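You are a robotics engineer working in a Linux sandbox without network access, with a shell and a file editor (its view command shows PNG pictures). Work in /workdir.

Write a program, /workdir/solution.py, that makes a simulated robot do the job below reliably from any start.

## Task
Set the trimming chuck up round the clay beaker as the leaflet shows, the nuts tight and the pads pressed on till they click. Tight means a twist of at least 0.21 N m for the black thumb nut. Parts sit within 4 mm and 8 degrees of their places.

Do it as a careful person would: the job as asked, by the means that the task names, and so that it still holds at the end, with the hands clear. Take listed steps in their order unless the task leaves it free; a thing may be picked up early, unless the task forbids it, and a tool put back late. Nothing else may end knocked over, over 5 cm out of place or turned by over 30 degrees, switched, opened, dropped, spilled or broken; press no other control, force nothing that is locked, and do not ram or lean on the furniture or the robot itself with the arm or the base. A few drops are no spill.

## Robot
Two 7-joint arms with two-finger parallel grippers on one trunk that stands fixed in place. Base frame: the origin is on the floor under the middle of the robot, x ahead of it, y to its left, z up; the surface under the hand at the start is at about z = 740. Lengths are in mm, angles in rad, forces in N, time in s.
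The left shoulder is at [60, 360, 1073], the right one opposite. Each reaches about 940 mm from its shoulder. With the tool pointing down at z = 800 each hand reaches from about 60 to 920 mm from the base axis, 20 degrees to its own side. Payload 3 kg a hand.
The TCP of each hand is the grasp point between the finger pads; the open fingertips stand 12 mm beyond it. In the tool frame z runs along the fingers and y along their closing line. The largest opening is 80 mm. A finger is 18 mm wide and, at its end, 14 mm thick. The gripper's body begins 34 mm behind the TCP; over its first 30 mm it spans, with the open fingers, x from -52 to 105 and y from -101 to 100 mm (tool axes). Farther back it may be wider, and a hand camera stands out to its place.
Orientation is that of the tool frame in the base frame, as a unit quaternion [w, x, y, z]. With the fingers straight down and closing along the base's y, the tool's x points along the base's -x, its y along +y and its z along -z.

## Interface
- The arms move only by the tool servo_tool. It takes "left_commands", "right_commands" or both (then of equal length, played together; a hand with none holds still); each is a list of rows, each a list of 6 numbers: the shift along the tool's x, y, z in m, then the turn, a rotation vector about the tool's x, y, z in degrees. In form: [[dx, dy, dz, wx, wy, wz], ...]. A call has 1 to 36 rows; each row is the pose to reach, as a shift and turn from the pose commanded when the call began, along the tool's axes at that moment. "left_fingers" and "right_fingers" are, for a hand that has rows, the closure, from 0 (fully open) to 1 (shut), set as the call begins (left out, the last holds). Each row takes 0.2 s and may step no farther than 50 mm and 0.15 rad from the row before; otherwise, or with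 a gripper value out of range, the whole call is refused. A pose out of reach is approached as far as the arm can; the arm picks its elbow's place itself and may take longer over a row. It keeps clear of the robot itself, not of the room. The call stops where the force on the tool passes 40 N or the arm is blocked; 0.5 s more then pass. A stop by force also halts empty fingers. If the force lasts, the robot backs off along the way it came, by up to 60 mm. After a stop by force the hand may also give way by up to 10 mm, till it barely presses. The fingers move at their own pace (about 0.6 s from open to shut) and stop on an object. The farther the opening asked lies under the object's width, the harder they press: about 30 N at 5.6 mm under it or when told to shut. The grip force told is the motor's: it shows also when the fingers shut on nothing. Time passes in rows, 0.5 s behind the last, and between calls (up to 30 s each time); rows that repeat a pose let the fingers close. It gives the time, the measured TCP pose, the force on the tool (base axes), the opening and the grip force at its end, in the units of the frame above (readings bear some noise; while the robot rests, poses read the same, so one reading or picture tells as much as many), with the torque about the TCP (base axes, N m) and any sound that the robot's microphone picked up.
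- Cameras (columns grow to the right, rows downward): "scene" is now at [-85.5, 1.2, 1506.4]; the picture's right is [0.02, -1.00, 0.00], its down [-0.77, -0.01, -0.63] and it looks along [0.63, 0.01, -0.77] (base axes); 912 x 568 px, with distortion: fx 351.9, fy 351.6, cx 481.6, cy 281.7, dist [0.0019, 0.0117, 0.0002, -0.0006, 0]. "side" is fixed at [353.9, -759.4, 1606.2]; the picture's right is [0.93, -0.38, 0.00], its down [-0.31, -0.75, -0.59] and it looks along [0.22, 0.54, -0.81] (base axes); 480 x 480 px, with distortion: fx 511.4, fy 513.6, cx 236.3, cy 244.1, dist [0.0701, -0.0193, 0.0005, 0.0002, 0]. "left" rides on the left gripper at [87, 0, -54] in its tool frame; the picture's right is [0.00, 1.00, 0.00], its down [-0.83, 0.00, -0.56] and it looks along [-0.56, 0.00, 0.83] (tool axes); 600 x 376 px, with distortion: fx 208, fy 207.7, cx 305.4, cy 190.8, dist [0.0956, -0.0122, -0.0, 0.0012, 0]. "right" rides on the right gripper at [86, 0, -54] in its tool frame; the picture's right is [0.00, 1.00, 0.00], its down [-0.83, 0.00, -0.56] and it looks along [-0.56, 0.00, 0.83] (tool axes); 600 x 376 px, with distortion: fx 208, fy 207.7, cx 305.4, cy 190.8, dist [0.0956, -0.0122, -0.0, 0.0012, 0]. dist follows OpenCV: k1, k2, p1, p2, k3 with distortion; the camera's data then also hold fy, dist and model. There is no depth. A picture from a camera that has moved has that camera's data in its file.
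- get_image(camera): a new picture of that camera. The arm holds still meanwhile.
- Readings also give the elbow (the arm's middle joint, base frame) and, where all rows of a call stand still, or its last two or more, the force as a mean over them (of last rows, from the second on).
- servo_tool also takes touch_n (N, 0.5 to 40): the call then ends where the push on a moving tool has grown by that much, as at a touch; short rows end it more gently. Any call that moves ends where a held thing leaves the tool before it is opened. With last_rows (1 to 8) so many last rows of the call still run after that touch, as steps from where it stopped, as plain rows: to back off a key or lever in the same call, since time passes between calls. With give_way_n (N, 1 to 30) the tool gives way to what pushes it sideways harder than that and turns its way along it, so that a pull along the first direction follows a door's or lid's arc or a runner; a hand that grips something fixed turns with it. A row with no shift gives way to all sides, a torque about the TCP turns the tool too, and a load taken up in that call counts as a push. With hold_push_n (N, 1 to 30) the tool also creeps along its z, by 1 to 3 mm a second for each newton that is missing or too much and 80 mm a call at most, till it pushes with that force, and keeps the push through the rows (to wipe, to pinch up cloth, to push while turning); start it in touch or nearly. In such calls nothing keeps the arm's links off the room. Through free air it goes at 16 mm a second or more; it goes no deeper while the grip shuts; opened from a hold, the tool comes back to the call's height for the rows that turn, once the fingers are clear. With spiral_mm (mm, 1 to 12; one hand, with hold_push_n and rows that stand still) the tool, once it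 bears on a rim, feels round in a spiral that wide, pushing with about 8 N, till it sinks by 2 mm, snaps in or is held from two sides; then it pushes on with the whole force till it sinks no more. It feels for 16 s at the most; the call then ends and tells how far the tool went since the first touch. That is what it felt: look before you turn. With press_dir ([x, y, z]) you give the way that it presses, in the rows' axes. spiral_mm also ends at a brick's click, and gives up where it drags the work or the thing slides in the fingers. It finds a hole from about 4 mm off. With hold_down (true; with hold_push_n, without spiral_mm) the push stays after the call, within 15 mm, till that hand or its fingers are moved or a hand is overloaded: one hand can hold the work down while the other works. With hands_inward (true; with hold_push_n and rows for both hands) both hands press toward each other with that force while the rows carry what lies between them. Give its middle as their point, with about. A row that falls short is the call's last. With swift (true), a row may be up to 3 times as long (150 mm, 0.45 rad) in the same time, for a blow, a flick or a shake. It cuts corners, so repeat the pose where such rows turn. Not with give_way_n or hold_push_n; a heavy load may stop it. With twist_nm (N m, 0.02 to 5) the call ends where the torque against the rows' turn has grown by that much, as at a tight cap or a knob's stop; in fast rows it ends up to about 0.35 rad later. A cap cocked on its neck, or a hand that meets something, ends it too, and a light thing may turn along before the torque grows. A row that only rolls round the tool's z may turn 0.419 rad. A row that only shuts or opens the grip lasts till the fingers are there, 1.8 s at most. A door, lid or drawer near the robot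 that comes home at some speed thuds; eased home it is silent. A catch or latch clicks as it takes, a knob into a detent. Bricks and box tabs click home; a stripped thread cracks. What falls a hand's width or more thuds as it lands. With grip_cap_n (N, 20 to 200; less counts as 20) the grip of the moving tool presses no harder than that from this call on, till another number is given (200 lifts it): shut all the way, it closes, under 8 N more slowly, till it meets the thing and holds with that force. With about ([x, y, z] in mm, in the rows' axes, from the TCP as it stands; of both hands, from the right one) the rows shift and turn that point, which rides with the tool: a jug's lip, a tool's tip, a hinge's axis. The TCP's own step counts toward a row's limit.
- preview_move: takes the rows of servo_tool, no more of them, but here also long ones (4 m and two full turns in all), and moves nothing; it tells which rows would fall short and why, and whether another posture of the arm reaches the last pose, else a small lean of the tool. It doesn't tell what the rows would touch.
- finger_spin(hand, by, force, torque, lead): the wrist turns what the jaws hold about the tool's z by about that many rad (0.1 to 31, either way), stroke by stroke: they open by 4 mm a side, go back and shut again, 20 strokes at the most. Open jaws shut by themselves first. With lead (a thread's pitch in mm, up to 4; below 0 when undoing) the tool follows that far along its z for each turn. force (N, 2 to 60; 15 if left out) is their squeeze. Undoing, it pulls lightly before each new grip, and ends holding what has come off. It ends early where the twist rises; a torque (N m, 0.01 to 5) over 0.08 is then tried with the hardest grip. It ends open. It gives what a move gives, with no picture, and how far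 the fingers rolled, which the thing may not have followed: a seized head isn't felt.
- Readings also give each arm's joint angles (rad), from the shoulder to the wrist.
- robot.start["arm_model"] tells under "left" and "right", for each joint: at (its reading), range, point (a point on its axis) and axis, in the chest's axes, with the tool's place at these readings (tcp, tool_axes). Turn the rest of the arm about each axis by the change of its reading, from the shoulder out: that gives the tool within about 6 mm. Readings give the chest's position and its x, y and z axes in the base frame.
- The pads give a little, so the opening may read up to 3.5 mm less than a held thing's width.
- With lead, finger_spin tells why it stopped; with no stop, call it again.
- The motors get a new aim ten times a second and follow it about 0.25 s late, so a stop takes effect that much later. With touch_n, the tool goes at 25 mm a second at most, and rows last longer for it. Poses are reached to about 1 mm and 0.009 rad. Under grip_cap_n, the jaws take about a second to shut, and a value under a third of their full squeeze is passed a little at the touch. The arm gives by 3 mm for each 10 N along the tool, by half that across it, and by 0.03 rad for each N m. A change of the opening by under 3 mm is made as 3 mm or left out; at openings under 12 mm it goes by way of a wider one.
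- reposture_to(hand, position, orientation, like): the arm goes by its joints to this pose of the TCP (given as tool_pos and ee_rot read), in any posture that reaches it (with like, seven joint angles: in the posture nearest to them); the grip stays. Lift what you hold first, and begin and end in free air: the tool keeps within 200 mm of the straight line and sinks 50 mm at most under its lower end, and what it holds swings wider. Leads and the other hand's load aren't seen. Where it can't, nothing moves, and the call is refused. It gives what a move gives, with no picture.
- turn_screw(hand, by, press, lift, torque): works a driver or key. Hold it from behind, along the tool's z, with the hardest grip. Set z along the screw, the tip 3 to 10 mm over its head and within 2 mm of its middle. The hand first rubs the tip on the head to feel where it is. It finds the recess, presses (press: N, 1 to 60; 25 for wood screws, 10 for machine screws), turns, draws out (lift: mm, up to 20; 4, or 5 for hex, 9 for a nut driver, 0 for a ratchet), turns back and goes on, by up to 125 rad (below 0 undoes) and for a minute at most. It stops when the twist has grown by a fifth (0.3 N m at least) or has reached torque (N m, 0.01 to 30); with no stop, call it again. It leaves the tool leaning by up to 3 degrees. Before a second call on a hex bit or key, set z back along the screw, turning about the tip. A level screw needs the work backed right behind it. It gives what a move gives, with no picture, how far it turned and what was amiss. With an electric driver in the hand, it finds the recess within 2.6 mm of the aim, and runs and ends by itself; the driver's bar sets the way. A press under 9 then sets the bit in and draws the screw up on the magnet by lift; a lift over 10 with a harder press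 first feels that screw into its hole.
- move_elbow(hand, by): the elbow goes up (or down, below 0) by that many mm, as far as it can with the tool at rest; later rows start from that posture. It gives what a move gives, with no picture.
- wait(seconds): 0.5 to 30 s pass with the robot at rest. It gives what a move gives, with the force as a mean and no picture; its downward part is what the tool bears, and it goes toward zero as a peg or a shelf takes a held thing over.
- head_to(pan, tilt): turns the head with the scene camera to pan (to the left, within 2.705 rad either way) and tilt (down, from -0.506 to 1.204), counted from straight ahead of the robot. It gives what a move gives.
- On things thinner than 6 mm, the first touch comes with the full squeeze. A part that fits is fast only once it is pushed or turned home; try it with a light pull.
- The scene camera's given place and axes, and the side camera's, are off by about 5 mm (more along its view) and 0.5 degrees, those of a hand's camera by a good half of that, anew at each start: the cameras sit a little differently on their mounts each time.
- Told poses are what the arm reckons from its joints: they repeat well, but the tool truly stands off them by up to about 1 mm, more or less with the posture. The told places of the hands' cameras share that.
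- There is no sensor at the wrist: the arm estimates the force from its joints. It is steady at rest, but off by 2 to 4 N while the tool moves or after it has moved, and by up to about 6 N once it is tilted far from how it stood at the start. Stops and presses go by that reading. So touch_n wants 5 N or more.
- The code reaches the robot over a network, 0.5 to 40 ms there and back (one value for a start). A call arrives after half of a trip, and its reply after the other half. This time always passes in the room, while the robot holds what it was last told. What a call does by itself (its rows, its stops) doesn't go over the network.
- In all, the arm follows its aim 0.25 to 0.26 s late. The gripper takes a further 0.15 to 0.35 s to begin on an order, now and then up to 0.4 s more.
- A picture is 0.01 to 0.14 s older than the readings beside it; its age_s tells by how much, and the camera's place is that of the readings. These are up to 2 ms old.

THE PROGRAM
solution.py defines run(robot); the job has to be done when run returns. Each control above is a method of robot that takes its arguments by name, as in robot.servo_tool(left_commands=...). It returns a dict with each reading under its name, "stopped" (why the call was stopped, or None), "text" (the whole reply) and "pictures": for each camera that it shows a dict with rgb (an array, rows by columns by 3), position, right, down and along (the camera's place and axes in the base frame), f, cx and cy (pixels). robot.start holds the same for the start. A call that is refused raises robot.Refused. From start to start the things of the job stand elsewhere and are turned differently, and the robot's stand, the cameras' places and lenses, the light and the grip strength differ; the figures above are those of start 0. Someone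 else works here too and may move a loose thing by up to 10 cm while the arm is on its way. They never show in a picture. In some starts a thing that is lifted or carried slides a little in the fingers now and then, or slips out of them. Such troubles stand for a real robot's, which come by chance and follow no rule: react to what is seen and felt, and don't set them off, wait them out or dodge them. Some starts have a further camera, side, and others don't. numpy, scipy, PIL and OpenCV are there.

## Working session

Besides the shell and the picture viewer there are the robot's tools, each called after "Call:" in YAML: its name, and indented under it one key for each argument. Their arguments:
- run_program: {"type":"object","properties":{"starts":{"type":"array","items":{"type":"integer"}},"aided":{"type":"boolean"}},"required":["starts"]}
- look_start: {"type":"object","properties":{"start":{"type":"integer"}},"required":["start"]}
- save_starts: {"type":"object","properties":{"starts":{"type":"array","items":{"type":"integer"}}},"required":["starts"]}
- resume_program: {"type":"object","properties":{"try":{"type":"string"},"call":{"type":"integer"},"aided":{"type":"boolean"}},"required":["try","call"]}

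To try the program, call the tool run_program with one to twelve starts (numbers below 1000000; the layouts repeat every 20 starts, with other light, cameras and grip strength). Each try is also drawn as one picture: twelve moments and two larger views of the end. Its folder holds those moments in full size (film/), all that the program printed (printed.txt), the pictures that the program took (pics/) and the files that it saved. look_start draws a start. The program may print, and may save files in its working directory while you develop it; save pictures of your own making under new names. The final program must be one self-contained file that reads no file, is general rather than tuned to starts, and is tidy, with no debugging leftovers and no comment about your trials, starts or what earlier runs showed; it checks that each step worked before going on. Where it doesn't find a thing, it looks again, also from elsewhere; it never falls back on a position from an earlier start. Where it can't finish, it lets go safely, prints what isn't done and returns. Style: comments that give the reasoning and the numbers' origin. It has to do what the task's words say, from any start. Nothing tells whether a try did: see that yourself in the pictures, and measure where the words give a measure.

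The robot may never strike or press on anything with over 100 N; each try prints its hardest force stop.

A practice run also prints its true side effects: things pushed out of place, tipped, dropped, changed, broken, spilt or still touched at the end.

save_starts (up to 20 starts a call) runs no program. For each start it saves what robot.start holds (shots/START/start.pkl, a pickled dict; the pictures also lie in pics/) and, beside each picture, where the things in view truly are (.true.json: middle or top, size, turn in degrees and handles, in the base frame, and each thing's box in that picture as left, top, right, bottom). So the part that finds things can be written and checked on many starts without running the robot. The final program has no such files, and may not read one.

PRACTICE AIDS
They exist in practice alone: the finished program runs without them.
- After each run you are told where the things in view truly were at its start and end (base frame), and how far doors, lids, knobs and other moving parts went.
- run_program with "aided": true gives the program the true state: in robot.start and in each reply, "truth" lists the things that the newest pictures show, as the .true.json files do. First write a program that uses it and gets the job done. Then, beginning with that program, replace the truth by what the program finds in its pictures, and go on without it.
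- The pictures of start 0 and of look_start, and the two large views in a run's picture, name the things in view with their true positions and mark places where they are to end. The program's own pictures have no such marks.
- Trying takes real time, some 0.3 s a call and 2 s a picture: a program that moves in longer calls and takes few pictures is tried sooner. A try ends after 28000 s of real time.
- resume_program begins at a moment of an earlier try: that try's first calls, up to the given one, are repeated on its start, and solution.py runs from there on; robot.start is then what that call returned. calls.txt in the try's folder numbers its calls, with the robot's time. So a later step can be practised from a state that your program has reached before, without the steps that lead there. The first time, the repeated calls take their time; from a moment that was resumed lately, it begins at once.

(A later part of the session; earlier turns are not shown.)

```bash
cd /workdir && cat src/80_job.py
```

```text
# ----------------------------------------------------------------------------
# The job
# ----------------------------------------------------------------------------

class Place:
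    """Where a part goes: its pose on a host, and how far over that its foot first meets something."""

    def __init__(self, kind, host, local, depth):
        self.kind, self.host, self.local, self.depth = kind, host, local, depth

    @property
    def frame(self):
        """The part comes straight down to the mouth, even where the host leans a little."""
        mouth = to_world(self.host.frame, self.local[:3, 3] + self.depth * Z)
        return pose(mouth - self.depth * Z, turn(Z, heading(self.host.frame[:3, 0])) @ self.local[:3, :3])

    def holds(self, part):
        """Every place guides its part, so one that is close by, upright and at the right height is in it."""
        off = (part.frame - self.frame)[:3, 3]
        return abs(off[2]) < 3 and np.linalg.norm(off) < 6 and angle(part.axis, Z) < 8

    def jammed_parts(self):
        """The ways in which the part may hang askew in the mouth."""
        tilts = [turn(turn(Z, yaw) @ Y, tilt) for tilt in (11, 22) for yaw in range(0, 360, 20)]
        return [Body(self.kind.shape, self.frame @ pose(self.depth * Z, tilt) @ pose(-5 * Z), self.kind) for tilt in tilts]


THREAD_PITCH, THREAD_LENGTH = 1.25, 7.0  # a nut drops over the stud's tip, and is then screwed down this far
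TWIST_PER_DEGREE = 1 / np.degrees(0.03)  # N m for each degree by which the wrist gives way
# How far the play in its seat lets a fitted part shift (mm) and turn (degrees), about the base axes.
PLAY = {JAW: ((1, 1, 0.2), (0.2, 0.2, 1.5)), POST: ((1.5, 1.5, 0.3), (2, 2, 0.1)), PAD: ((2, 2, 1), (2, 2, 0.1)),
        BEAKER: ((1.5, 1.5, 0.5), (1, 1, 0.1)), SPINNER: ((1.5, 1.5, 0.7), (1, 1, 0.1))}
SNUG = (0.7, 0.7, 1), (1.5, 1.5, 0.1)


def centred_hold(tool, part):
    """The part's pose in the tool frame once the pads have squared it to themselves and pushed it to the middle."""
    local = inverse(tool) @ part.frame
    across = local[:3, np.abs(local[1, :3]).argmax()] if part.kind is JAW else unit(Y - local[:3, 2] * local[1, 2])
    local = pose(rotation=swing(across * np.sign(across[1]), Y)) @ local
    return shifted(local, -local[1, 3] * Y)


class Job(Lookout):

    def set_up_chuck(self):
        """The leaflet's steps 2 to 10. Heights count from the plate: mat 12, jaw 18, washer 4, beaker 82 to its recess."""
        self.get_bearings()
        self.persist(self.set_aside, self.may_topple)
        plate = self.bench.plate
        # The far station leaves the least choice of grips, so it gets the first choice of parts.
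        stations = sorted(STATIONS, key=lambda station: -(plate.frame @ station)[0, 0])

        def on_pin(kind, height, depth=None):
            return Place(kind, plate, pose((SEAT + height) * Z), depth or PIN_HEIGHT - SEAT - height)

        def on_studs(kind, height, hole=0.0):
            return [Place(kind, plate, station @ pose((STUD_CIRCLE - hole, 0, SEAT + height)), STUD_HEIGHT - SEAT - height)
                    for station in stations]

        self.fit_part(on_pin(MAT, 0))
        self.fit_part(on_pin(CONE, 12))
        jaws = [self.fit_part(place) for place in on_studs(JAW, 0, JAW_STUD_HOLE)]
        for place in on_studs(WASHER, 18):
            self.fit_part(place)
        for place in on_studs(NUT, 22 + THREAD_LENGTH):
            self.persist(self.tighten, self.fit_part(place), place)
        holes = [Place(POST, jaw, pose(JAW_POST_HOLE * X), 18) for jaw in jaws]
        posts = [self.fit_part(hole) for hole in holes]
        for post, hole in zip(posts, holes):
            self.fit_pad(post, hole)
        beaker = self.fit_part(on_pin(BEAKER, 12, depth=68))  # the pads' tops are the first that it could meet
        self.fit_part(Place(SPINNER, beaker, pose(82 * Z), 6))

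    def persist(self, step, *arguments):
        """Repeats a step till it gives a result. After a mishap the hands are emptied and lost parts are sought."""
        troubled = False
        for _ in range(20):
            try:
                if troubled:
                    self.empty_hands()
                    self.take_stock()
                    troubled = False
                if result := step(*arguments):
                    return result
            except (Mishap, self.robot.Refused) as mishap:
                print(f'Trying again: {mishap}.')
                troubled = True
        raise Unfinished('a step has not come off in twenty moves')

    def may_topple(self, part):
        """Whether it is the beaker and stands over the board's edge, from where it could roll off the bench."""
        return part.kind is BEAKER and abs(part.axis[2]) > 0.7 and 0.1 < np.mean(self.bench.ground(part.skin) < BOARD_TOP) < 0.9

    def set_aside(self, condition):
        """Moves the loose parts that meet the condition to free spots on the board."""
        for part in list(filter(condition, self.bench.loose)):
            if plan := next(plans_to_shift(self.bench, self.arms, part, UPRIGHT, shunned=[self.bench.plate]), None):
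                self.take(plan)
                self.lay_down(plan)
        return True

    def fit_part(self, place):
        return self.persist(self.move_toward, place)

    def fit_pad(self, post, hole):
        """A post's ends look alike, but a pad catches on only one. So without a click, the post is turned over."""
        for _ in range(4):
            place = Place(PAD, post, pose(55 * Z), 15)
            pad = self.fit_part(place)
            for _ in range(2):
                self.persist(self.press_pad, pad)
            if self.heard_click():
                return
            print('The pad has not clicked, so its post is turned over.')
            self.bench.loosen(pad)
            self.persist(self.set_aside, place.holds)
            self.bench.loosen(post)
            post.frame, post.either_way = reversed_pose(post, X).frame, False
            post = self.fit_part(hole)
        raise Unfinished('a pad does not click')

    def move_toward(self, place):
        """One move with a part: to the place, which gives the fitted part, or one that makes that possible."""
        bench, kind = self.bench, place.kind
        parts = [body for body in bench.loose if body.kind is kind]
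        if not parts:
            self.take_stock()
            parts = [body for body in bench.loose if body.kind is kind]
        if not parts:
            raise Unfinished(f'no {kind.name} is to be found')
        for part in filter(place.holds, parts):
            bench.loose.remove(part)
            bench.fitted.append(part)
            return part
        # One that has fallen on the chuck would be in the way of the others.
        parts = [part for part in parts if bench.ground(part.middle) > PLATE_TOP] or parts
        plans = [plan for part in parts if (plan := plan_either_way(bench, self.arms, part, place.frame))]
        if plans:
            plan = min(plans, key=lambda plan: plan.cost)
            spin = inverse(place.frame) @ plan.frame
            self.take(plan)
            self.put(plan.arm, place, spin)
            return self.confirm(plan.arm, place)
        plan = next(plans_to_prepare(bench, self.arms, parts, place.frame), None)
        if plan is None:
            raise Unfinished(f'the {kind.name} can not be gripped where it lies')
        self.take(plan)
        self.lay_down(plan)
        return None

    def take(self, plan):
        """Picks a part up, after a last look at whether it is still there."""
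        arm, part, kind = plan.arm, plan.part, plan.part.kind
        back = unit(Z - plan.pick[:3, 1] * plan.pick[2, 1])  # upward between the pads
        above = (part.skin[:, 2].max() + 24 - plan.pick[2, 3]) * back
        view, others = self.look_from(arm, shifted(plan.pick, above), plan.opening), self.bench.things(part)
        seen = fit(part, [view], springs((1.5, 1.5, 0.3), (0.7, 0.7, 2)), others)
        expected = Body(part.shape, part.frame)
        if Search(self.bench, kind, [view], others, part.middle[2]).score(seen, [view]) < part.least_score:
            self.inspect(part)
            if part not in self.bench.loose or np.linalg.norm(part.middle - expected.middle) > 2.5:
                raise Mishap(f'the {kind.name} is not where it was')
            seen = part
            self.travel(arm, shifted(plan.pick, above), plan.opening)
        pick, part.frame = seen.frame @ inverse(expected.frame) @ plan.pick, seen.frame

        arm.trim(shifted(pick, above - 6 * back))
        touched = arm.play(arm.path(arm.tool, pick, 5), touch_n=9)
        arrived = np.linalg.norm((arm.tool - pick)[:3, 3]) < 3
        if arrived:
            if not touched:
                arm.trim(pick)
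            arm.grip(0, grip_cap_n=20 if kind is BEAKER else 200)  # the beaker is of unfired clay
        # The opening reads up to 3.5 mm under the width of what is held, and rubber gives 3 mm more.
        if not arrived or not -2 < width_of(part) - arm.opening < (7.5 if kind is PAD else 4.5):
            self.bench.failed_picks.append(pick)
            arm.grip(plan.opening)
            arm.lift(above[2])
            self.inspect(part)
            raise Mishap(f'the fingers did not get round the {kind.name}')
        self.bench.loose.remove(part)
        arm.load = Body(part.shape, centred_hold(arm.tool, part), kind)
        for either in self.arms:
            either.heard.clear()
        arm.lift(26)

    def look_at_chuck(self, arm, *more):
        """A picture in which the plate, and the fitted parts named, are measured anew."""
        bench, view = self.bench, arm.look()
        screens = bench.things(bench.plate) + ([arm.held()] if arm.load else [])
        stiffness = springs((2, 2, 0.5), (0.1, 0.1, 1))
        plate = fit(bench.plate, [view], stiffness, screens)
        if agreement(plate, [view], screens) < 0.3:
            far = fit(bench.plate, [view], springs((10, 10, 0.5), (0.1, 0.1, 5)), screens, reaches=(14, 9, 6, 4, 3, 2, 1.3, 1))
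            plate = max(plate, far, key=lambda body: agreement(body, [view], screens))
        bench.move_plate(plate.frame)
        for body in more:
            if body in bench.fitted:
                others = [other for other in screens + [bench.plate] if other is not body]
                body.frame = fit(body, [view], springs(*PLAY.get(body.kind, SNUG)), others).frame
        return view

    def measure_hold(self, arm, view):
        """The part may have slid down or swung between the pads, but it can't have moved across them."""
        held, across = arm.held(), view.tool[:3, 1]
        if held.kind is PAD:  # the rubber gives in the grip
            held.shape = Shape(Squashed(*PAD.shape.solids, arm.load.frame[1, :3], min(arm.opening / PAD.width, 1)))
        down = unit(across * across[2] - Z)
        stiffness = springs((0.8, 0.5, 1.2), (0.5, 2, 0.5), np.column_stack([np.cross(across, down), across, down]))
        best = fit(held, [view], stiffness)
        starts = [Body(held.shape, moved(held.frame, np.r_[slide * down, swung * across], view.tool[:3, 3]), held.kind)
                  for slide in np.arange(0, 13, 2) for swung in (-18, -12, -6, 0, 6, 12, 18)]
        starts.sort(key=lambda body: -agreement(body, [view], coarse=True, slack=1.5))
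        rival = max((fit(body, [view], stiffness, reaches=(2, 1.3, 1)) for body in starts[:6]),
                    key=lambda body: agreement(body, [view]))
        if agreement(rival, [view]) > agreement(best, [view]) + 0.07:
            best = rival
        holds = arm.load.frame, inverse(view.tool) @ best.frame
        if np.linalg.norm((best.frame - held.frame)[:3, 3]) > 1:
            # An edge behind the part may pass for its own, so such a change must show against another background too.
            arm.lift(10)
            arm.play([arm.tool])
            view = arm.look()
            before, after = (agreement(Body(held.shape, view.tool @ hold), [view]) for hold in holds)
            if after < before + 0.05:
                return
        arm.load.frame = holds[1]

    def put(self, arm, place, spin=np.eye(4)):
        """Brings the held part down to the place and lets it go."""
        def goal(height):
            return shifted(place.frame @ spin @ inverse(arm.load.frame), height * Z)

        over = goal(place.depth + 16)
        try:
            self.travel(arm, over)
            self.lower(arm, place, goal)
        except Slipped:
            if np.linalg.norm((arm.tool - over)[:2, 3]) > 8:  # else it may well have dropped home
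                raise
        arm.load = None
        arm.grip(place.kind.width + RELEASE)
        arm.lift(30)

    def lower(self, arm, place, goal):
        """Aims by the hand's camera and feels the part home. `goal` gives the tool's pose for a height over the place."""
        def left():
            return arm.tool[2, 3] - goal(0)[2, 3]

        # The fingertips may land first; from up to 7 mm the part then drops home by itself.
        home = min(7.5, max(place.depth / 2, 3))
        for _ in range(5):
            for _ in range(3):
                arm.play([arm.tool])
                self.measure_hold(arm, self.look_at_chuck(arm, place.host))
                if np.linalg.norm(strain_of(arm.tool, goal(place.depth + 4), np.zeros(3))) < 2.5:
                    break
                arm.move(goal(place.depth + 4), row_shift=6)
            arm.trim(goal(place.depth + 3))
            before = np.inf
            while before - 2 > left() > 1:  # a press varies in pace and drifts aside, so it is renewed while it makes way
                before = left()
                arm.press(goal(before), 7, before / 10 + 1.5)
            if left() > home and place.depth:
                arm.press(arm.tool, 8, 7, spiral_mm=3)
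            if left() < home:
                return
            arm.lift(max(place.depth + 8 - left(), 5))
        raise Mishap(f'the {place.kind.name} does not go home')

    def confirm(self, arm, place):
        """Looks whether the part that has just left the fingers sits in its place, and gives it if so."""
        kind = place.kind
        arm.play([arm.tool] * 2, min(kind.width + 25, FULL_OPENING))
        view, others = self.look_at_chuck(arm), self.bench.things()
        stiffness = springs(*PLAY.get(kind, SNUG))
        bodies = [fit(Body(kind.shape, shifted(place.frame, height * Z), kind), [view], stiffness, others)
                  for height in np.arange(0, place.depth + 4, 3.5)]
        scores = [agreement(body, [view], others) - 0.08 * (index > 0) for index, body in enumerate(bodies)]
        part = bodies[np.argmax(scores)]
        if max(scores) < 0.42 or not place.holds(part):  # a part gives 0.45 or more, a vacant place about 0.2
            self.bench.loose.append(bodies[0])
            self.inspect(*bodies, *place.jammed_parts())
            raise Mishap(f'the {kind.name} is not plainly in its place')
        self.bench.fitted.append(part)
        return part

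    def lay_down(self, plan):
        part = Body(plan.part.shape, plan.frame, plan.part.kind)
        part.either_way = plan.part.either_way
        self.put(plan.arm, Place(part.kind, Body(None, np.eye(4)), plan.frame, 0))
        self.bench.loose.append(part)
        self.inspect(part)

    def empty_hands(self):
        for arm in self.arms:
            if arm.tool[2, 3] < self.OVER_ALL:
                arm.lift(20)
            if arm.load:
                part = arm.held()
                spots = free_spots(self.bench, part, ())
                rotations = [on_side(part)] if part.kind is POST else [UPRIGHT, on_side(part), part.frame[:3, :3]]
                plan = next((plan for rotation in rotations
                             for plan in plans_to_lay_down(self.bench, arm, part, arm.tool, arm.opening, rotation, spots)), None)
                if plan is None:
                    raise Unfinished(f'there is no room to put the {part.kind.name} down')
                self.lay_down(plan)

    def tighten(self, nut, place):
        """Screws the nut down stroke by stroke, till the wrist's give shows that it is tight."""
        def foot():
            return shifted(place.frame, -THREAD_LENGTH * Z)[:3, 3]

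        strokes = plan_strokes(self.bench, self.arms, nut, foot())
        if strokes is None:
            raise Unfinished('no hand can turn the thumb nut')
        arm, pitch, first, last = strokes
        opened = NUT.width + 10

        def grip_at(yaw, sunk=0.0):
            return nut_grip(foot() - sunk * Z, yaw, pitch)

        def yaw_now():
            return first + (heading(arm.tool[:3, 1]) - 90 - first + 260) % 360 - 260

        def let_go():
            """Opens, goes back to the stroke's beginning, and gives the twist that the wrist sprang back from."""
            loaded = yaw_now()
            arm.grip(opened)
            sprung = loaded - yaw_now()
            arm.play([grip_at(yaw) for yaw in np.linspace(yaw_now(), first, int(abs(first - yaw_now()) / 8) + 2)[1:]])
            return sprung * TWIST_PER_DEGREE

        def take_hold():
            arm.trim(grip_at(first))
            arm.grip(0, grip_cap_n=200)
            if not -4.5 < arm.opening - NUT.width < 2:
                arm.grip(opened)
                raise Mishap('the fingers missed the thumb nut')

        self.travel(arm, grip_at(first, -30), opened)
        arm.play([arm.tool])
        self.look_at_chuck(arm)
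        arm.move(grip_at(first), row_shift=5, touch_n=9)
        turned, whole = 0, 360 * THREAD_LENGTH / THREAD_PITCH
        while turned < 2 * whole:
            take_hold()
            yaws = np.arange(first - 8, last - 1, -8)
            # Half a millimetre of push helps the thread to catch.
            stopped = arm.play([grip_at(yaw, 0.5 + THREAD_PITCH * (first - yaw) / 360) for yaw in yaws], twist_nm=0.3)
            turned += first - yaw_now()
            let_go()
            if stopped or turned > 1.1 * whole:
                take_hold()
                lags = [0.0]
                while lags[-1] - min(lags) < 0.65 and yaw_now() > max(last, first - 60):
                    before = yaw_now()
                    arm.play([pose(arm.tool[:3, 3], turn(Z, -3) @ arm.tool[:3, :3])] * 2)
                    lags.append(lags[-1] + 3 - (before - yaw_now()))
                turned += first - yaw_now()
                if let_go() > 0.28:
                    break
        else:
            arm.lift(30)
            raise Mishap('the thumb nut does not get tight')
        arm.lift(30)
        arm.play([arm.tool] * 2, 60)
        view, others = self.look_at_chuck(arm), self.bench.things(nut)
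        bodies = [fit(Body(NUT.shape, pose(foot() + height * Z), NUT), [view], springs(*SNUG), others) for height in (0, 3, 6)]
        nut.frame = max(bodies, key=lambda body: agreement(body, [view], others)).frame
        if nut.frame[2, 3] > foot()[2] + 2.5:
            raise Mishap('the thumb nut is stiff before it is down')
        return True

    def heard_click(self):
        """Whether anything has clicked since a part was last picked up."""
        return any('snap' in sound or 'click' in sound for arm in self.arms for sound in arm.heard)

    def press_pad(self, pad):
        """Presses the pad down with shut fingertips, harder and harder till it clicks. That may take 25 N."""
        if not self.heard_click():
            arm, tool = plan_push(self.bench, self.arms, pad.top)
            self.travel(arm, shifted(tool, 20 * Z), 0)
            arm.move(shifted(tool, 4 * Z), row_shift=6)
            arm.trim(shifted(tool, 2 * Z))
            for force in (14, 20, 25, 30, 30):
                if not self.heard_click():
                    arm.press(arm.tool, force, 3)
            arm.lift(25)
        return True

    def finish(self):
        self.empty_hands()
        for arm in self.arms:
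            self.park(arm)


def run(robot):
    job = Job(robot)
    try:
        job.set_up_chuck()
        print('The chuck is set up.')
    except (Unfinished, Mishap, robot.Refused) as reason:
        fitted = collections.Counter(body.kind.name for body in job.bench.fitted) if job.bench else {}
        print(f'Not finished: {reason}. Fitted so far: {dict(fitted)}.')
    try:
        job.finish()
    except (Unfinished, Mishap, robot.Refused) as reason:
        print(f'The hands could not be cleared: {reason}.')
```

```bash
cd /workdir && cat src/40_arm.py src/70_looking.py
```

```text
# ----------------------------------------------------------------------------
# The arms
# ----------------------------------------------------------------------------

DOWN = np.diag([-1.0, 1.0, -1.0])
FULL_OPENING = 80.0
HIGH = 1050.0  # over the leaflet, the tallest thing on the bench
GENTLE = 12.0  # mm a row among the parts: a knock at that pace stays far under 100 N


class Mishap(Exception):
    """A step did not work out; the job takes stock and tries again."""


class Slipped(Mishap):
    """The held part has left the fingers."""


class Stuck(Mishap):
    """The arm has run into the limits of its joints."""


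def attitude(yaw, pitch=0.0):
    """Fingers down. At yaw 0 the camera is on the robot's side; pitch raises it, about the closing line."""
    return turn(Z, yaw) @ DOWN @ turn(Y, pitch)


class Arm:
    ROW_SHIFT, ROW_TURN = 40.0, 8.0  # a little under what servo_tool takes in a row

    def __init__(self, robot, side):
        self.robot, self.side, self.sign = robot, side, 1 if side == 'left' else -1
        model = {key: np.array(value, float) for key, value in robot.start['arm_model'][side].items()}
        self.model, self.model_tool = model, pose(model['tcp'], Rotation.from_matrix(model['tool_axes'].T).as_matrix())
        self.chest = pose(robot.start['chest position'], np.transpose(robot.start['chest axes']))
        self.shoulder = to_world(self.chest, model['point'][0])
        self.note(robot.start)
        self.told_mount = self.mount = inverse(self.tool) @ told_camera(robot.start['pictures'][side])
        self.white, self.heard = np.ones(3), []
        self.load = None  # the part in the fingers, with its pose in the tool frame

    def note(self, reply):
        w, x, y, z = reply[self.side + '_ee_rot']
        self.tool = pose(reply[self.side + '_tool_pos'], Rotation.from_quat([x, y, z, w]).as_matrix())
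        self.elbow, self.opening = np.array(reply[self.side + '_elbow']), reply[self.side + '_opening']
        self.joints = np.array(reply[self.side + '_joint angles'])

    def look(self):
        picture = self.robot.get_image(camera=self.side)['pictures'][self.side]
        # The camera's told place is steadier than the tool's, so the tool's is taken from it.
        self.tool = told_camera(picture) @ inverse(self.told_mount)
        return View(picture, self.tool, self.mount, self.opening, self.white)

    def held(self):
        return Body(self.load.shape, self.tool @ self.load.frame, self.load.kind)

    def skin(self, opening):
        """Points all over the hand and what it holds, in the tool frame."""
        load = [self.load.skin[::2]] if self.load else []
        return np.vstack([HAND_SKIN, finger_skin(round(opening)), *load])

    def chain(self, joints):
        """The tool's pose, and a point and the axis of each joint, at these joint angles."""
        turns = Rotation.from_rotvec(self.model['axis'] * (joints - self.model['at'])[:, None]).as_matrix()
        frame, points, axes = self.chest, [], []
        for point, axis, rotation in zip(self.model['point'], self.model['axis'], turns):
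            points.append(to_world(frame, point))
            axes.append(frame[:3, :3] @ axis)
            frame = frame @ pose(point - rotation @ point, rotation)
        return frame @ self.model_tool, np.array(points), np.array(axes)

    def easy_yaw(self, place):
        """The tool's yaw over this place with the wrist in the middle of its range."""
        return heading(place - self.shoulder) - 45 * self.sign

    def bearing(self, frame):
        """A tool pose's yaw, counted round the middle of the wrist's range, and its lean as a turn vector."""
        lean, middle = swing(-Z, frame[:3, 2]), self.easy_yaw(frame[:3, 3])
        return middle + (heading(-lean.T @ frame[:3, 0]) - middle + 180) % 360 - 180, turn_vector(lean)

    def posture(self, frame):
        """Joint angles for this tool pose with the elbow straight up, or None if it is out of easy reach."""
        azimuth = heading(frame[:3, 3] - self.shoulder)
        first, last = -self.sign * np.radians([azimuth, azimuth - self.bearing(frame)[0]])  # the arms are mirror images
        joints = np.array([first, 0.5, 0, 1.8, 0, 0.9, last])
        cost = np.diag([100, 100, 4000, 100, 300, 100, 100])  # the joints that swing the elbow aside come last
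        for _ in range(40):
            tool, points, axes = self.chain(joints)
            error = np.r_[frame[:3, 3] - tool[:3, 3], 200 * np.radians(turn_vector(frame[:3, :3] @ tool[:3, :3].T))]
            if np.linalg.norm(error) < 0.5:
                # The arm feels forces poorly near a straight elbow (0.47 rad), and a straight wrist (0) may flip over.
                clear = np.minimum(joints - self.model['range'][:, 0], self.model['range'][:, 1] - joints)
                return joints if clear.min() > 0.15 and joints[3] > 0.85 and joints[5] > 0.18 else None
            slopes = np.hstack([np.cross(axes, tool[:3, 3] - points), 200 * axes])
            step = np.linalg.solve(slopes @ slopes.T + cost, slopes @ error)
            joints += step / max(1, np.abs(step).max() / 0.5)
        return None

    def path(self, start, goal, row_shift=ROW_SHIFT):
        """Tool poses from start to goal that turn the way the wrist allows and keep away from the shoulder."""
        (yaw, lean), (end_yaw, end_lean) = self.bearing(start), self.bearing(goal)
        way = goal[:3, 3] - start[:3, 3]
        count = int(max(np.linalg.norm(way) / row_shift,
                        (abs(end_yaw - yaw) + np.linalg.norm(end_lean - lean)) / self.ROW_TURN)) + 1
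        nearest = min(400, *(np.linalg.norm((frame[:3, 3] - self.shoulder)[:2]) for frame in (start, goal)))
        poses = []
        for t in np.arange(1, count + 1) / count:
            out = start[:3, 3] + t * way - self.shoulder
            out[:2] *= max(1, nearest / np.linalg.norm(out[:2]))
            poses.append(pose(self.shoulder + out, turn(lean + t * (end_lean - lean)) @ attitude(yaw + t * (end_yaw - yaw))))
        longest = np.linalg.norm(np.diff([frame[:3, 3] for frame in [start, *poses]], axis=0), axis=1).max()
        return poses if longest < 1.1 * self.ROW_SHIFT else self.path(start, goal, 0.8 * row_shift)

    def play(self, poses, opening=None, **options):
        """One call of servo_tool through these poses. Gives why it was stopped, or None."""
        rows = [inverse(self.tool) @ frame for frame in poses]
        options[self.side + '_commands'] = [[*map(float, row[:3, 3] / 1000), *map(float, turn_vector(row[:3, :3]))]
                                            for row in rows]
        if opening is not None:
            options[self.side + '_fingers'] = float(np.clip(1 - opening / FULL_OPENING, 0, 1))
        reply = self.robot.servo_tool(**options)
        self.note(reply)
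        self.heard += [line for line in reply['text'].splitlines() if line.startswith('heard')]
        if self.load and 'left the tool' in (reply['stopped'] or ''):
            self.note(self.robot.wait(seconds=1.5))  # if so, the fingers shut meanwhile
        if self.load and self.opening < self.load.kind.width / 2:
            name, self.load = self.load.kind.name, None
            raise Slipped(f'the {name} slipped out of the fingers')
        return reply['stopped']

    def move(self, goal, opening=None, row_shift=ROW_SHIFT, **options):
        for _ in range(6):
            poses = self.path(self.tool, goal, row_shift)
            # A call's whole turn stays well under half a turn, where turn vectors flip.
            count = 36 if np.linalg.norm(turn_vector(goal[:3, :3] @ self.tool[:3, :3].T)) < 20 else 18
            if stopped := self.play(poses[:count], opening, **options):
                raise Mishap(stopped)
            miss = strain_of(self.tool, goal, np.zeros(3))
            if np.linalg.norm(miss[:3]) < 5 and np.linalg.norm(miss[3:]) < 3:
                return
        raise Stuck('the arm did not get there')

    def trim(self, goal):
        """Long moves end up to a millimetre off. A short one from there is good to 0.3 mm."""
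        self.play(self.path(self.tool, goal) + [goal])

    def grip(self, opening, **options):
        self.play([self.tool], opening, **options)

    def press(self, start, force, seconds, **options):
        """Feels its way down from a pose close by, at 16 mm a second through free air, till it pushes with that force."""
        self.play([start] * min(36, int(5 * seconds)), hold_push_n=force,
                  press_dir=[*map(float, -self.tool[2, :3])], **options)

    def lift(self, height):
        """Straight up, gently. Rows count from the commanded pose, which after a push lies under the tool."""
        end = self.tool[2, 3] + height
        for _ in range(3):
            if end - self.tool[2, 3] > 4:
                if stopped := self.play(self.path(self.tool, shifted(self.tool, (end - self.tool[2, 3]) * Z), 6)):
                    raise Mishap(stopped)

    def raise_elbow(self):
        """The elbow wanders in long moves, while the plans count on it being up."""
        joints = self.posture(self.tool)
        if joints is not None and self.chain(joints)[1][3, 2] - self.elbow[2] > 15:
            self.note(self.robot.move_elbow(hand=self.side, by=200))

    def unwind(self, goal):
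        """Goes by the joints to the usual posture over the goal. The tool may sink 50 mm on that way, so it starts high."""
        here, raised = self.tool @ inverse(self.chain(self.joints)[0]), []
        for lift in np.arange(0, 0.6, 0.03):  # by the shoulder alone, which a wrist at its limits can't hinder
            raised.append(here @ self.chain(self.joints - lift * np.eye(7)[1])[0])
            if raised[-1][2, 3] > HIGH:
                break
        self.play(raised)
        goal = shifted(goal, max(HIGH - goal[2, 3], 0) * Z)
        x, y, z, w = Rotation.from_matrix(goal[:3, :3]).as_quat()
        like = {} if (joints := self.posture(goal)) is None else {'like': joints.tolist()}
        self.note(self.robot.reposture_to(hand=self.side, position=goal[:3, 3].tolist(), orientation=[w, x, y, z], **like))


# ----------------------------------------------------------------------------
# Getting about and keeping track of things
# ----------------------------------------------------------------------------

class Unfinished(Exception):
    """The job can't be carried on."""


class Lookout:
    SEARCH_ORDER = JAW, PAD, SPINNER, MAT, CONE, BEAKER, NUT, POST, WASHER  # the plainest colours first
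    OVER_ALL = PLATE_TOP + POST.shape.high[2] + 8  # above whatever may stand on the bench unseen

    def __init__(self, robot):
        self.robot, self.arms, self.bench = robot, [Arm(robot, side) for side in ('left', 'right')], None

    def park(self, arm):
        """Beside the work and over the leaflet's height, out of the way of the other arm and the head's camera."""
        place = np.array([380, 580 * arm.sign, HIGH])
        if np.linalg.norm(arm.tool[:3, 3] - place) > 20:
            self.fly(arm, pose(place, DOWN))

    def travel(self, arm, goal, opening=None):
        for other in self.arms:
            if other is not arm:
                self.park(other)
        self.fly(arm, goal, opening)

    def fly(self, arm, goal, opening=None):
        """Straight up, across and straight down; across as low as leaves 18 mm of room and an easy posture all the way."""
        skin, obstacles = arm.skin(max(arm.opening, opening or 0)), self.bench.obstacles() if self.bench else []
        floor, row_shift = (self.OVER_ALL, arm.ROW_SHIFT) if np.linalg.norm((goal - arm.tool)[:2, 3]) > 70 else (0, GENTLE)

        def clear(tool):
            points = to_world(tool, skin)
            return points[:, 2].min() > floor and clearance(points, obstacles, 19) > 18

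        for height in np.arange(min(arm.tool[2, 3], goal[2, 3], 1000), HIGH, 10):
            start, end = (shifted(tool, max(height - tool[2, 3], 0) * Z) for tool in (arm.tool, goal))
            way = [start, *arm.path(start, end, 20)]
            if clear(end) and all(map(clear, way)) and all(arm.posture(tool) is not None for tool in way[::3]):
                break
        try:
            if start[2, 3] > arm.tool[2, 3] + 1:
                arm.move(start, row_shift=25)
            arm.move(end, opening, row_shift)
            arm.raise_elbow()
            flipped = arm.joints[5] < 0
        except Stuck:
            flipped = True
        if flipped:
            arm.unwind(end)
            arm.move(end, opening, GENTLE)
        if end[2, 3] > goal[2, 3] + 1:
            arm.move(goal, row_shift=GENTLE)

    def look_from(self, arm, tool, opening=FULL_OPENING):
        self.travel(arm, tool, opening)
        arm.play([arm.tool] * 2)  # a picture is a little older than its pose, so the arm comes to rest first
        return arm.look()

    def get_bearings(self):
        """Finds the plate and what stands round the board, and learns how each hand's camera sits."""
        for arm in self.arms:
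            self.park(arm)
        for pan, tilt in ((0, 0.885), (0.25, 0.8), (-0.25, 0.97)):
            self.robot.head_to(pan=pan, tilt=tilt)
            scene = View(self.robot.get_image(camera='scene')['pictures']['scene'])
            score, rough = find_plate([scene], (400, -250), (850, 250))
            if score > 0.5:
                break
        else:
            raise Unfinished('the chuck plate is not to be seen')
        scene.white, self.bench = white_of(scene, rough), Bench(rough)
        self.bench.note_bystanders(scene)
        for arm in self.arms:
            plate = self.calibrate(arm)
        scene.frame, self.bench = shifted(scene.frame, plate.middle - rough.middle), Bench(plate)
        self.bench.note_bystanders(scene)
        self.bench.loose += self.bench.stowed(POST) + self.bench.stowed(WASHER)
        self.take_stock(unchecked=list(self.bench.loose))

    def calibrate(self, arm):
        middle = self.bench.plate.frame[:2, 3]
        for height, more in ((890, 0), (910, 25), (890, -25)):
            views = [self.look_from(arm, pose((*middle + (x, y * arm.sign), height), attitude(yaw * arm.sign + more)), opening)
                     for x, y, yaw, opening in ((0, 20, 0, 80), (-10, -10, -70, 40), (-10, 0, 40, 8))]
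            _, plate = find_plate(views, middle - 40, middle + 40)
            if plate:
                mount, plate = calibrate(views, arm.told_mount, plate)
                if agreement(plate, views) > 0.35:
                    arm.mount, arm.white = mount, white_of(views[0], plate)
                    return plate
        raise Unfinished(f'the {arm.side} camera does not show the chuck plate clearly')

    def survey(self, shift):
        """Views of the whole bench, nearly straight down from 290 mm."""
        views = []
        for arm in sorted(self.arms, key=lambda arm: arm.tool[2, 3]):
            for x, y in ((-140, 120), (-10, 300), (-140, 380)):
                eye = to_world(self.bench.board, np.add((x, y * arm.sign, 1030 - BOARD_TOP), shift))
                tool = pose(eye, attitude(0, 20)) @ pose(-arm.mount[:3, 3])
                if arm.posture(tool) is not None:
                    views.append(self.look_from(arm, tool))
        return views

    def take_stock(self, unchecked=()):
        """Searches for the parts whose places aren't known, from other viewpoints each time, and looks at each closely."""
        bench, unchecked, ruled_out = self.bench, list(unchecked), collections.defaultdict(list)
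        rounds = ((0, 0, 0), 0, 0.43), ((70, -70, 0), 0, 0.43), ((30, 80, 20), 110, 0.36), ((110, -30, 0), 140, 0.3)
        for shift, wider, enough in rounds:
            low, high = bench.board[:2, 3] + (-225, -520 - wider), bench.board[:2, 3] + (200 + wider, 560 + wider)
            wanted = [kind for kind in self.SEARCH_ORDER for _ in range(bench.missing(kind))]
            if not wanted:
                return
            views = self.survey(shift)
            for kind in wanted:
                score, part = likeliest_part(bench, kind, views, low, high, ruled_out[kind])
                if score > 0.25:
                    bench.loose.append(part)
                    unchecked.append(part)
            while unchecked:
                busy = min(self.arms, key=lambda arm: arm.tool[2, 3])
                part = min(unchecked, key=lambda body: np.linalg.norm(body.middle - busy.tool[:3, 3]))
                unchecked.remove(part)
                part.least_score = enough
                if self.inspect(part) < 0.28:
                    ruled_out[part.kind].append(part.middle)

    def inspect(self, part, *other_guesses):
        """Measures a loose part in two close views, and forgets it if they don't bear it out. Gives its score."""
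        views = [self.look_from(arm, tool) for arm, tool in plan_looks(self.bench, self.arms, part)]
        search = Search(self.bench, part.kind, views, self.bench.things(part), part.middle[2])
        score, seen = search.part_at(part.middle, also=[part, *other_guesses])
        if part.kind.reversible and seen.axis @ (Z if part.either_way else part.axis) < 0:
            seen = reversed_pose(seen, X)
        if score > part.least_score:
            part.frame, part.least_score = search.measured(seen).frame, min(part.least_score, 0.75 * score)
        else:
            self.bench.loose.remove(part)
        return score
```

```bash
cd /workdir && cat src/50_finding.py
```

```text
# ----------------------------------------------------------------------------
# Finding things
# ----------------------------------------------------------------------------

CELL = 3.0
SURE = 0.62  # a part in plain view scores 0.6 to 0.9; wood grain, shadows and wrong poses stay under 0.5


def level_grid(low, high, height):
    x, y = np.meshgrid(np.arange(low[0], high[0], CELL), np.arange(low[1], high[1], CELL), indexing='ij')
    return np.stack([x, y, np.full_like(x, height)], -1)


def level_map(grid, views, images, masks):
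    """The mean over the views of what their images show at a level grid, and how many views see each cell."""
    total = weight = 0
    for view, image, mask in zip(views, images, masks):
        uv = view.project(grid)
        seen = view.contains(uv) & (sample(mask, uv) == 0)
        total, weight = total + seen * sample(image, uv), weight + seen
    return total / np.maximum(weight, 1), weight


def spots(values, seen, inner, outer, strictness=1.0):
    """How far the values in an inner ring round each cell exceed those in an outer one (pairs of radii)."""
    size = int(outer[1] / CELL)
    radii = CELL * np.hypot(*np.mgrid[-size:size + 1, -size:size + 1])
    means = []
    for start, end in (inner, outer):
        kernel = (radii >= start) & (radii <= end)
        kernel, weight = (kernel / kernel.sum()).astype(np.float32), (seen > 0).astype(np.float32)
        means.append(cv2.filter2D(weight * values.astype(np.float32), -1, kernel)
                     / np.maximum(cv2.filter2D(weight, -1, kernel), 0.5))
    return means[0] - strictness * means[1]


def peaks(grid, values, apart, least):
    """The grid's places with the highest values, highest first."""
    values = values.copy()
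    while values.max() > least:
        place = grid[np.unravel_index(values.argmax(), values.shape)]
        yield place
        values[np.linalg.norm(grid - place, axis=-1) < apart] = least


def find_plate(views, low, high):
    """The plate is a disc that gives more blue light than the wood round it. Gives how well it fits, and it."""
    grid = level_grid(np.subtract(low, 160), np.add(high, 160), PLATE_TOP)
    blues = [np.log(view.rgb[..., 2] + np.float32(6)) for view in views]
    values, seen = level_map(grid, views, [blue - np.median(blue) for blue in blues],
                             [view.cover(view.screens, 3) for view in views])
    inside = ((grid[..., :2] >= low) & (grid[..., :2] <= high)).all(-1)
    found = []
    for place in itertools.islice(peaks(grid, inside * spots(values, seen, (100, 119), (121, 140)), 40, 0.02), 3):
        plate = fit(Body(PLATE, pose(place)), views, springs((9, 9, 0.01), 0.01), reaches=(7, 5, 3), coarse=True)
        turns = [Body(PLATE, plate.frame @ pose(rotation=turn(Z, yaw))) for yaw in range(-60, 60, 3)]
        plate = max(turns, key=lambda body: agreement(body, views, coarse=True, slack=2))
        plate = fit(plate, views, springs((5, 5, 0.01), (0.01, 0.01, 3)), reaches=(3, 2), coarse=True)
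        found.append((agreement(plate, views, coarse=True, slack=2), plate))
    return max(found, key=lambda pair: pair[0], default=(0, None))


def white_of(view, plate):
    """The colour of the bare plate in this camera, as gains of red, green and blue."""
    points = to_world(plate.frame, level_grid((-70, -70), (70, 70), 0))
    colour = np.median(sample(view.rgb, view.project(points)).reshape(-1, 3), 0)
    return colour / colour[1]


def largest_patch(mask):
    labels, count = ndimage.label(ndimage.binary_opening(mask, iterations=3))
    return labels == 1 + np.bincount(labels.ravel(), minlength=2)[1:].argmax()


class Bench:
    """What is known of the things on the bench."""

    def __init__(self, plate):
        self.plate, self.loose, self.fitted = plate, [], []
        self.board = pose((*plate.frame[:2, 3], BOARD_TOP), turn(Z, heading(plate.frame[:3, 0])))
        self.floors = [Body(Shape(Block((-2000, -2000, 0), (2000, 2000, TABLE_TOP))), np.eye(4)),
                       Body(Shape(Block((*BOARD_LOW, -12), (*BOARD_HIGH, 0))), self.board)]
        self.holders = [Body(RACK, self.board)] + [Body(PEG, self.board @ pose(at)) for at in PEGS]
        self.bystanders, self.failed_picks = [], []

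    def things(self, *without):
        """All that can hide a part."""
        return [body for body in [self.plate, *self.holders, *self.loose, *self.fitted] if body not in without]

    def obstacles(self, *without):
        return self.floors + self.bystanders + self.things(*without)

    def missing(self, kind):
        return kind.count - sum(body.kind is kind for body in self.loose + self.fitted)

    def stowed(self, kind):
        """The parts of this kind as they would sit in those of their holders that are vacant."""
        seats = {POST: RACK_HOLES, WASHER: PEGS + 12 * Z}[kind]
        parts = [Body(kind.shape, self.board @ pose(seat), kind) for seat in seats]
        return [part for part in parts if all(np.linalg.norm(part.middle - body.middle) > 8 for body in self.loose)]

    def loosen(self, part):
        self.fitted.remove(part)
        self.loose.append(part)

    def move_plate(self, frame):
        """The plate lies loose, and what is fitted goes with it."""
        for body in self.fitted:
            body.frame = frame @ inverse(self.plate.frame) @ body.frame
        self.plate.frame = frame

    def note_bystanders(self, scene):
        """Finds the cloth and the leaflet in the scene camera's view."""
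        middle = self.board[:2, 3]
        grid = level_grid(middle + (-200, -600), middle + (350, 750), TABLE_TOP + 2)
        uv = scene.project(grid)
        cloth = largest_patch(sample(scene.likeness('orange'), uv) > 0.5)
        if cloth.sum() * CELL ** 2 > 100 ** 2:
            self.bystanders.append(Body(Shape(Heap(grid, cloth, slope=0.7)), np.eye(4)))
        # The leaflet's foot is the near border of the large white or grey patch behind the board.
        paper = np.maximum(sample(scene.likeness('grey'), uv), sample(scene.likeness('white'), uv)) > 0.5
        paper = largest_patch(paper & (grid[..., 0] > middle[0] + BOARD_HIGH[0]) & (np.abs(grid[..., 1] - middle[1]) < 550))
        columns = np.flatnonzero(paper.any(0))
        foot = pose(to_world(self.board, (BOARD_HIGH[0] + 10, -240, TABLE_TOP - BOARD_TOP)))
        if len(columns) * CELL > 300:
            x, y, _ = grid[paper.argmax(0)[columns], columns].T
            slope, intercept = stats.siegelslopes(x, y)
            along = y[np.abs(slope * y + intercept - x) < 8]
            centre = (along.min() + along.max()) / 2
            foot = pose((slope * centre + intercept, centre, TABLE_TOP), turn(Z, -np.degrees(np.arctan(slope))))
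        self.bystanders.append(Body(LEAFLET, foot))

    def is_open(self, points):
        """Whether the points lie over the table, but not by or under the leaflet."""
        xy = to_local(self.board, points)[..., :2]
        behind, aside, _ = np.moveaxis(to_local(self.bystanders[-1].frame, points), -1, 0)
        return ((xy > TABLE_LOW + 6) & (xy < TABLE_HIGH - 6)).all(-1) & ((behind < -10) | (np.abs(aside) > 240))

    def ground(self, points):
        """The height of a fitted part, the plate, a peg's shoulder, the rack, the board or the table under the points."""
        xy = to_local(self.board, points)[..., :2]
        on_plate = np.linalg.norm((points - self.plate.middle)[..., :2], axis=-1) < 120
        on_peg, in_hole = (np.any([np.linalg.norm(xy - at[:2], axis=-1) < radius for at in centres], 0)
                           for centres, radius in ((PEGS, 7), (RACK_HOLES, 6)))
        on_rack = ((xy > RACK.low[:2]) & (xy < RACK.high[:2])).all(-1) & ~in_hole
        on_board = ((xy > BOARD_LOW) & (xy < BOARD_HIGH)).all(-1)
        heights = np.select([on_plate, on_peg, on_rack, on_board],
                            [PLATE_TOP + SEAT, BOARD_TOP + 12, BOARD_TOP + RACK.high[2], BOARD_TOP], TABLE_TOP)
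        for body in self.fitted if on_plate.any() else ():
            across = (points - body.top)[..., :2] @ body.frame[:2, :2] / body.shape.high[:2]
            under = np.linalg.norm(across, np.inf if body.kind is JAW else 2, axis=-1) < 1
            heights = np.maximum(heights, under * body.top[2])
        return heights

    def rested(self, kind, place, rotation):
        """A part turned so, with its middle over the place, on the ground. What isn't under its middle can't bear it."""
        body = Body(kind.shape, pose(place - rotation @ kind.shape.middle, rotation), kind)
        body.frame[2, 3] += np.max(np.minimum(self.ground(body.skin), max(self.ground(place), BOARD_TOP)) - body.skin[:, 2])
        return body

    def guesses(self, kind, place):
        """The ways in which a part may rest here: upright, tilted over the board's edge, leaning, lying or upside down."""
        around = place + 0.8 * kind.shape.radius * np.array([X, Y, -X, -Y])
        drop = (self.ground(around).max() - self.ground(around)) @ unit(around - place)
        tilts = [turn(unit(np.cross(Z, drop)), tilt) for tilt in (0, 12, 24)] if np.linalg.norm(drop) > 1 else [np.eye(3)]
        if kind is JAW:
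            rotations = [tilt @ turn(Z, yaw) for tilt in tilts + [turn(X, 0)] for yaw in range(0, 180, 10)]
            rotations += [turn(Z, yaw) @ turn(lean) for lean in (90 * X, 25 * Y, -25 * Y) for yaw in range(0, 180, 10)]
        else:
            sideways = {NUT: (65, 90), MAT: (25, 50), WASHER: (20, 60), POST: (68, 90), CONE: (105,)}.get(kind, (90,))
            rotations = tilts + [turn(Z, yaw) @ turn(Y, tilt) for tilt in sideways for yaw in range(0, 360, 15)]
            rotations += [] if kind.reversible else [turn(Y, 180)]
        return [self.rested(kind, place, rotation) for rotation in rotations]


def reversed_pose(body, axis):
    """The body turned by half a turn about one of its axes, through its middle."""
    flip = turn(axis, 180)
    return Body(body.shape, body.frame @ pose(body.shape.middle - flip @ body.shape.middle, flip), body.kind)


@functools.lru_cache(8)
def background(bench, view):
    """The floor and the leaflet, which are as grey as some of the parts."""
    return ~bench.is_open(view.on_level(TABLE_TOP)) | view.cover(bench.bystanders[-1:])


class Search:
    """The search for one kind of part in some views, among other things that are known.

    Those are blanked out, except the bare plate and the fitted parts under the level, on which the part may lie.
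    """

    def __init__(self, bench, kind, views, others, level):
        self.bench, self.kind, self.views, self.others = bench, kind, views, others
        beneath = [body for body in bench.fitted if body.top[2] < level and body.kind.shade != kind.shade]
        known = [Body(PINS_AND_RAILS, body.frame) if body is bench.plate else body for body in others if body not in beneath]
        alike = [bench.plate] if kind.colour in ('grey', 'white') else []
        self.outline_masks = {view: view.cover(known + view.screens, 1) | background(bench, view) for view in views}
        self.masks = {view: mask | view.cover(alike, 1) for view, mask in self.outline_masks.items()}

    def mirrors(self, middle):
        """Whether the part's colour tells nothing here: steel looks like the plate, and a standing post mirrors the wood."""
        return (self.kind in STEEL) & (middle[..., 2] > BOARD_TOP + 18)

    def places(self, low, high):
        """Patches of the kind's colour and about its size."""
        shape, colour = self.kind.shape, self.kind.colour
        grid = level_grid(low, high, 0)
        grid[..., 2] = np.maximum(self.bench.ground(grid), BOARD_TOP - 6) + min(shape.high[2], self.kind.width) / 2
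        values, seen = level_map(grid, self.views, [view.likeness(colour) for view in self.views], self.masks.values())
        scores = spots(values, seen, (0, self.kind.width / 2), (shape.radius, shape.radius + 12), 1.5)
        return (place for place in peaks(grid, scores, shape.radius, 0.08)
                if all(body.distance(place[None])[0] > 0 for body in self.bench.bystanders))

    def outlined(self, place, rotation):
        """How clear the outline of the part, turned so, is at best in a 60 mm tile round the place, and the part there."""
        shape, middles = self.kind.shape, place + level_grid((-30, -30), (30, 30), 0).reshape(-1, 3)
        middles[:, 2] = self.bench.ground(middles) + np.abs(rotation[2]) @ (shape.high - shape.middle)
        # Within the tile the part is seen from about one side, so the same edges make its outline.
        body = Body(shape, pose(middles.mean(0) - rotation @ shape.middle, rotation))
        shifts = middles - body.middle
        clarity = np.hstack([view.edge_clarity(body, shifts, mask) for view, mask in self.outline_masks.items()])
        merit = np.nansum(clarity, 1) / (np.isfinite(clarity).sum(1) + 30)
        return merit.max(), Body(shape, shifted(body.frame, shifts[merit.argmax()]), self.kind)

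    def outlines(self):
        """Steel parts on or near the plate, the rack and the pegs, by their outline alone; the clearest first."""
        rotations = [np.eye(3)] + [turn(Z, yaw) @ turn(Y, 90) for yaw in range(0, 180, 9) if self.kind is POST]
        found = [self.outlined(to_world(self.bench.board, (x, y, 0)), rotation)
                 for x in range(-150, 151, 60) for y in range(-390, 151, 60) for rotation in rotations]
        return [body for _, body in sorted(found, key=lambda pair: -pair[0])]

    def patches(self, body, view):
        """In a window round the body: the pixels of its outline, and those of its colour in or near that."""
        inside = view.cover([body])
        x, y, width, height = cv2.boundingRect(inside)
        rim = 2 + min(width, height) // 4
        window = np.s_[max(y - rim, 0):y + height + rim, max(x - rim, 0):x + width + rim]
        free, near = 1 - self.masks[view][window], cv2.dilate(inside[window], np.ones((2 * rim + 1,) * 2))
        return np.float32(inside[window] * free), view.likeness(self.kind.colour)[window] * free * near

    def overlap(self, body, views):
        """Intersection over union of the two patches."""
        patches = [self.patches(body, view) for view in views]
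        return sum(np.sum(a * b) for a, b in patches) / (sum(np.sum(np.maximum(a, b)) for a, b in patches) + 20)

    def centred(self, body, views):
        """The body, slid over the ground till the middles of the two patches meet."""
        for _ in range(6):
            rows, offsets = [1e-3 * np.eye(2)], [np.zeros(2)]
            for view in views:
                moments = [cv2.moments(patch) for patch in self.patches(body, view)]
                if min(m['m00'] for m in moments) > 10:
                    outline, colour = (np.array([m['m10'], m['m01']]) / m['m00'] for m in moments)
                    rows.append(np.transpose(view.project(body.middle + [X, Y]) - view.project(body.middle)))
                    offsets.append(colour - outline)
            step = np.linalg.lstsq(np.vstack(rows), np.concatenate(offsets), rcond=None)[0]
            body = self.bench.rested(self.kind, body.middle + (*step, 0), body.frame[:3, :3])
            if np.linalg.norm(step) < 1:
                break
        return body

    def score(self, body, views):
        """Edges and colour count alike.

        A part is unlikely to float, to stand on its head, to sink into things, or to be where the fingers found nothing.
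        """
        room = clearance(body.skin, self.bench.floors + self.others, 8)
        doubt = 0.15 * ramp(room, 1.5, 8) + 0.035 * (body.axis[2] < -0.7) + 0.3 * ramp(-room, 2, 7)
        doubt += 0.04 * sum(np.linalg.norm(pick[:3, 3] - body.middle) < 40 for pick in self.bench.failed_picks)
        doubt += not self.bench.is_open(body.middle)
        edges, colour = agreement(body, views, self.others, coarse=True), self.overlap(body, views)
        return (edges + max(colour, edges * self.mirrors(body.middle))) / 2 - doubt

    def best_views(self, place, count=3):
        masks = self.outline_masks if self.mirrors(place) else self.masks

        def worth(view):
            uv = view.project(place + self.kind.shape.radius * np.array([X, Y, -X, -Y, 0 * Z]))
            return np.mean(view.contains(uv) & (sample(masks[view], uv) == 0)) / np.linalg.norm(view.eye - place)
        return [view for view in sorted(self.views, key=worth, reverse=True)[:count] if worth(view) > 0]

    def refined(self, body, views, reaches=(4, 3, 2, 1.3)):
        body = fit(body, views, springs((5, 5, 1.5), 8), self.others, reaches, coarse=True)
        if self.kind is POST and abs(body.axis[2]) < 0.5:  # its long sides fit anywhere along it
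            slid = [Body(body.shape, shifted(body.frame, way * body.axis), POST) for way in range(-24, 25, 3)]
            body = fit(max(slid, key=lambda body: self.score(body, views)), views, springs(2, 4), self.others, (2, 1.3), True)
        return body

    def part_at(self, place, also):
        """How well the likeliest of the usual poses near the place and of some more fits, and the part in that pose."""
        views = self.best_views(place)
        for _ in range(2):
            guesses = sorted(self.bench.guesses(self.kind, place), key=lambda body: -self.overlap(body, views))
            standing = {body.axis[2] > 0: body for body in guesses[::-1] if abs(body.axis[2]) > 0.99}
            guesses = [self.centred(body, views) for body in dict.fromkeys([*standing.values(), *guesses[:5]])]
            place = max(guesses, key=lambda body: self.overlap(body, views)).middle
        best = max([self.refined(body, views) for body in [*also, *guesses]], key=lambda body: self.score(body, views))
        if self.kind is JAW or not self.kind.reversible:
            bodies = [best, self.refined(reversed_pose(best, Z if self.kind is JAW else X), views, (2, 1.3))]
            best = max(bodies, key=lambda body: self.score(body, views))
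        return self.score(best, views), best

    def trials(self, low, high, ruled_out):
        """The same for each likely place in a stretch of the bench."""
        def untried(place):
            return all(np.linalg.norm(place - at) > 20 for at in ruled_out)

        for body in self.bench.stowed(self.kind) + self.outlines()[:80] if self.kind in STEEL else ():
            if untried(body.middle):
                views = self.best_views(body.middle)
                yield self.score(body := self.refined(body, views), views), body
        for place in itertools.islice(filter(untried, self.places(low, high)), 5):
            yield self.part_at(place, [self.outlined(place, np.eye(3))[1]])  # a neighbour may have the same colour

    def measured(self, body):
        """The part, fitted finely. If it stands about upright with its middle borne, it stands quite upright."""
        views, ground = self.best_views(body.middle), self.bench.ground(body.middle + 3 * np.array([X, Y, -X, -Y]))
        free = fit(body, views, springs((2, 2, 1), 4), self.others, reaches=(1.5, 1))
        if angle(free.axis, Z) < 10 and np.ptp(ground) == 0 and abs(free.frame[2, 3] - ground[0]) < 4:
            level = Body(body.shape, pose((*free.frame[:2, 3], ground[0]), swing(free.axis, Z) @ free.frame[:3, :3]), self.kind)
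            return fit(level, views, springs((2, 2, 0.1), (0.05, 0.05, 3)), self.others, reaches=(1.5, 1, 1))
        return free


def likeliest_part(bench, kind, views, low, high, ruled_out=()):
    """How well the likeliest part of this kind fits that isn't known yet, and that part. It may lie on the chuck."""
    best = 0, None
    for level in (0, np.inf) if bench.fitted else (0,):
        for trial in Search(bench, kind, views, bench.things(), level).trials(low, high, ruled_out):
            best = max(best, trial, key=lambda pair: pair[0])
            if best[0] > SURE:
                return best
    return best
```

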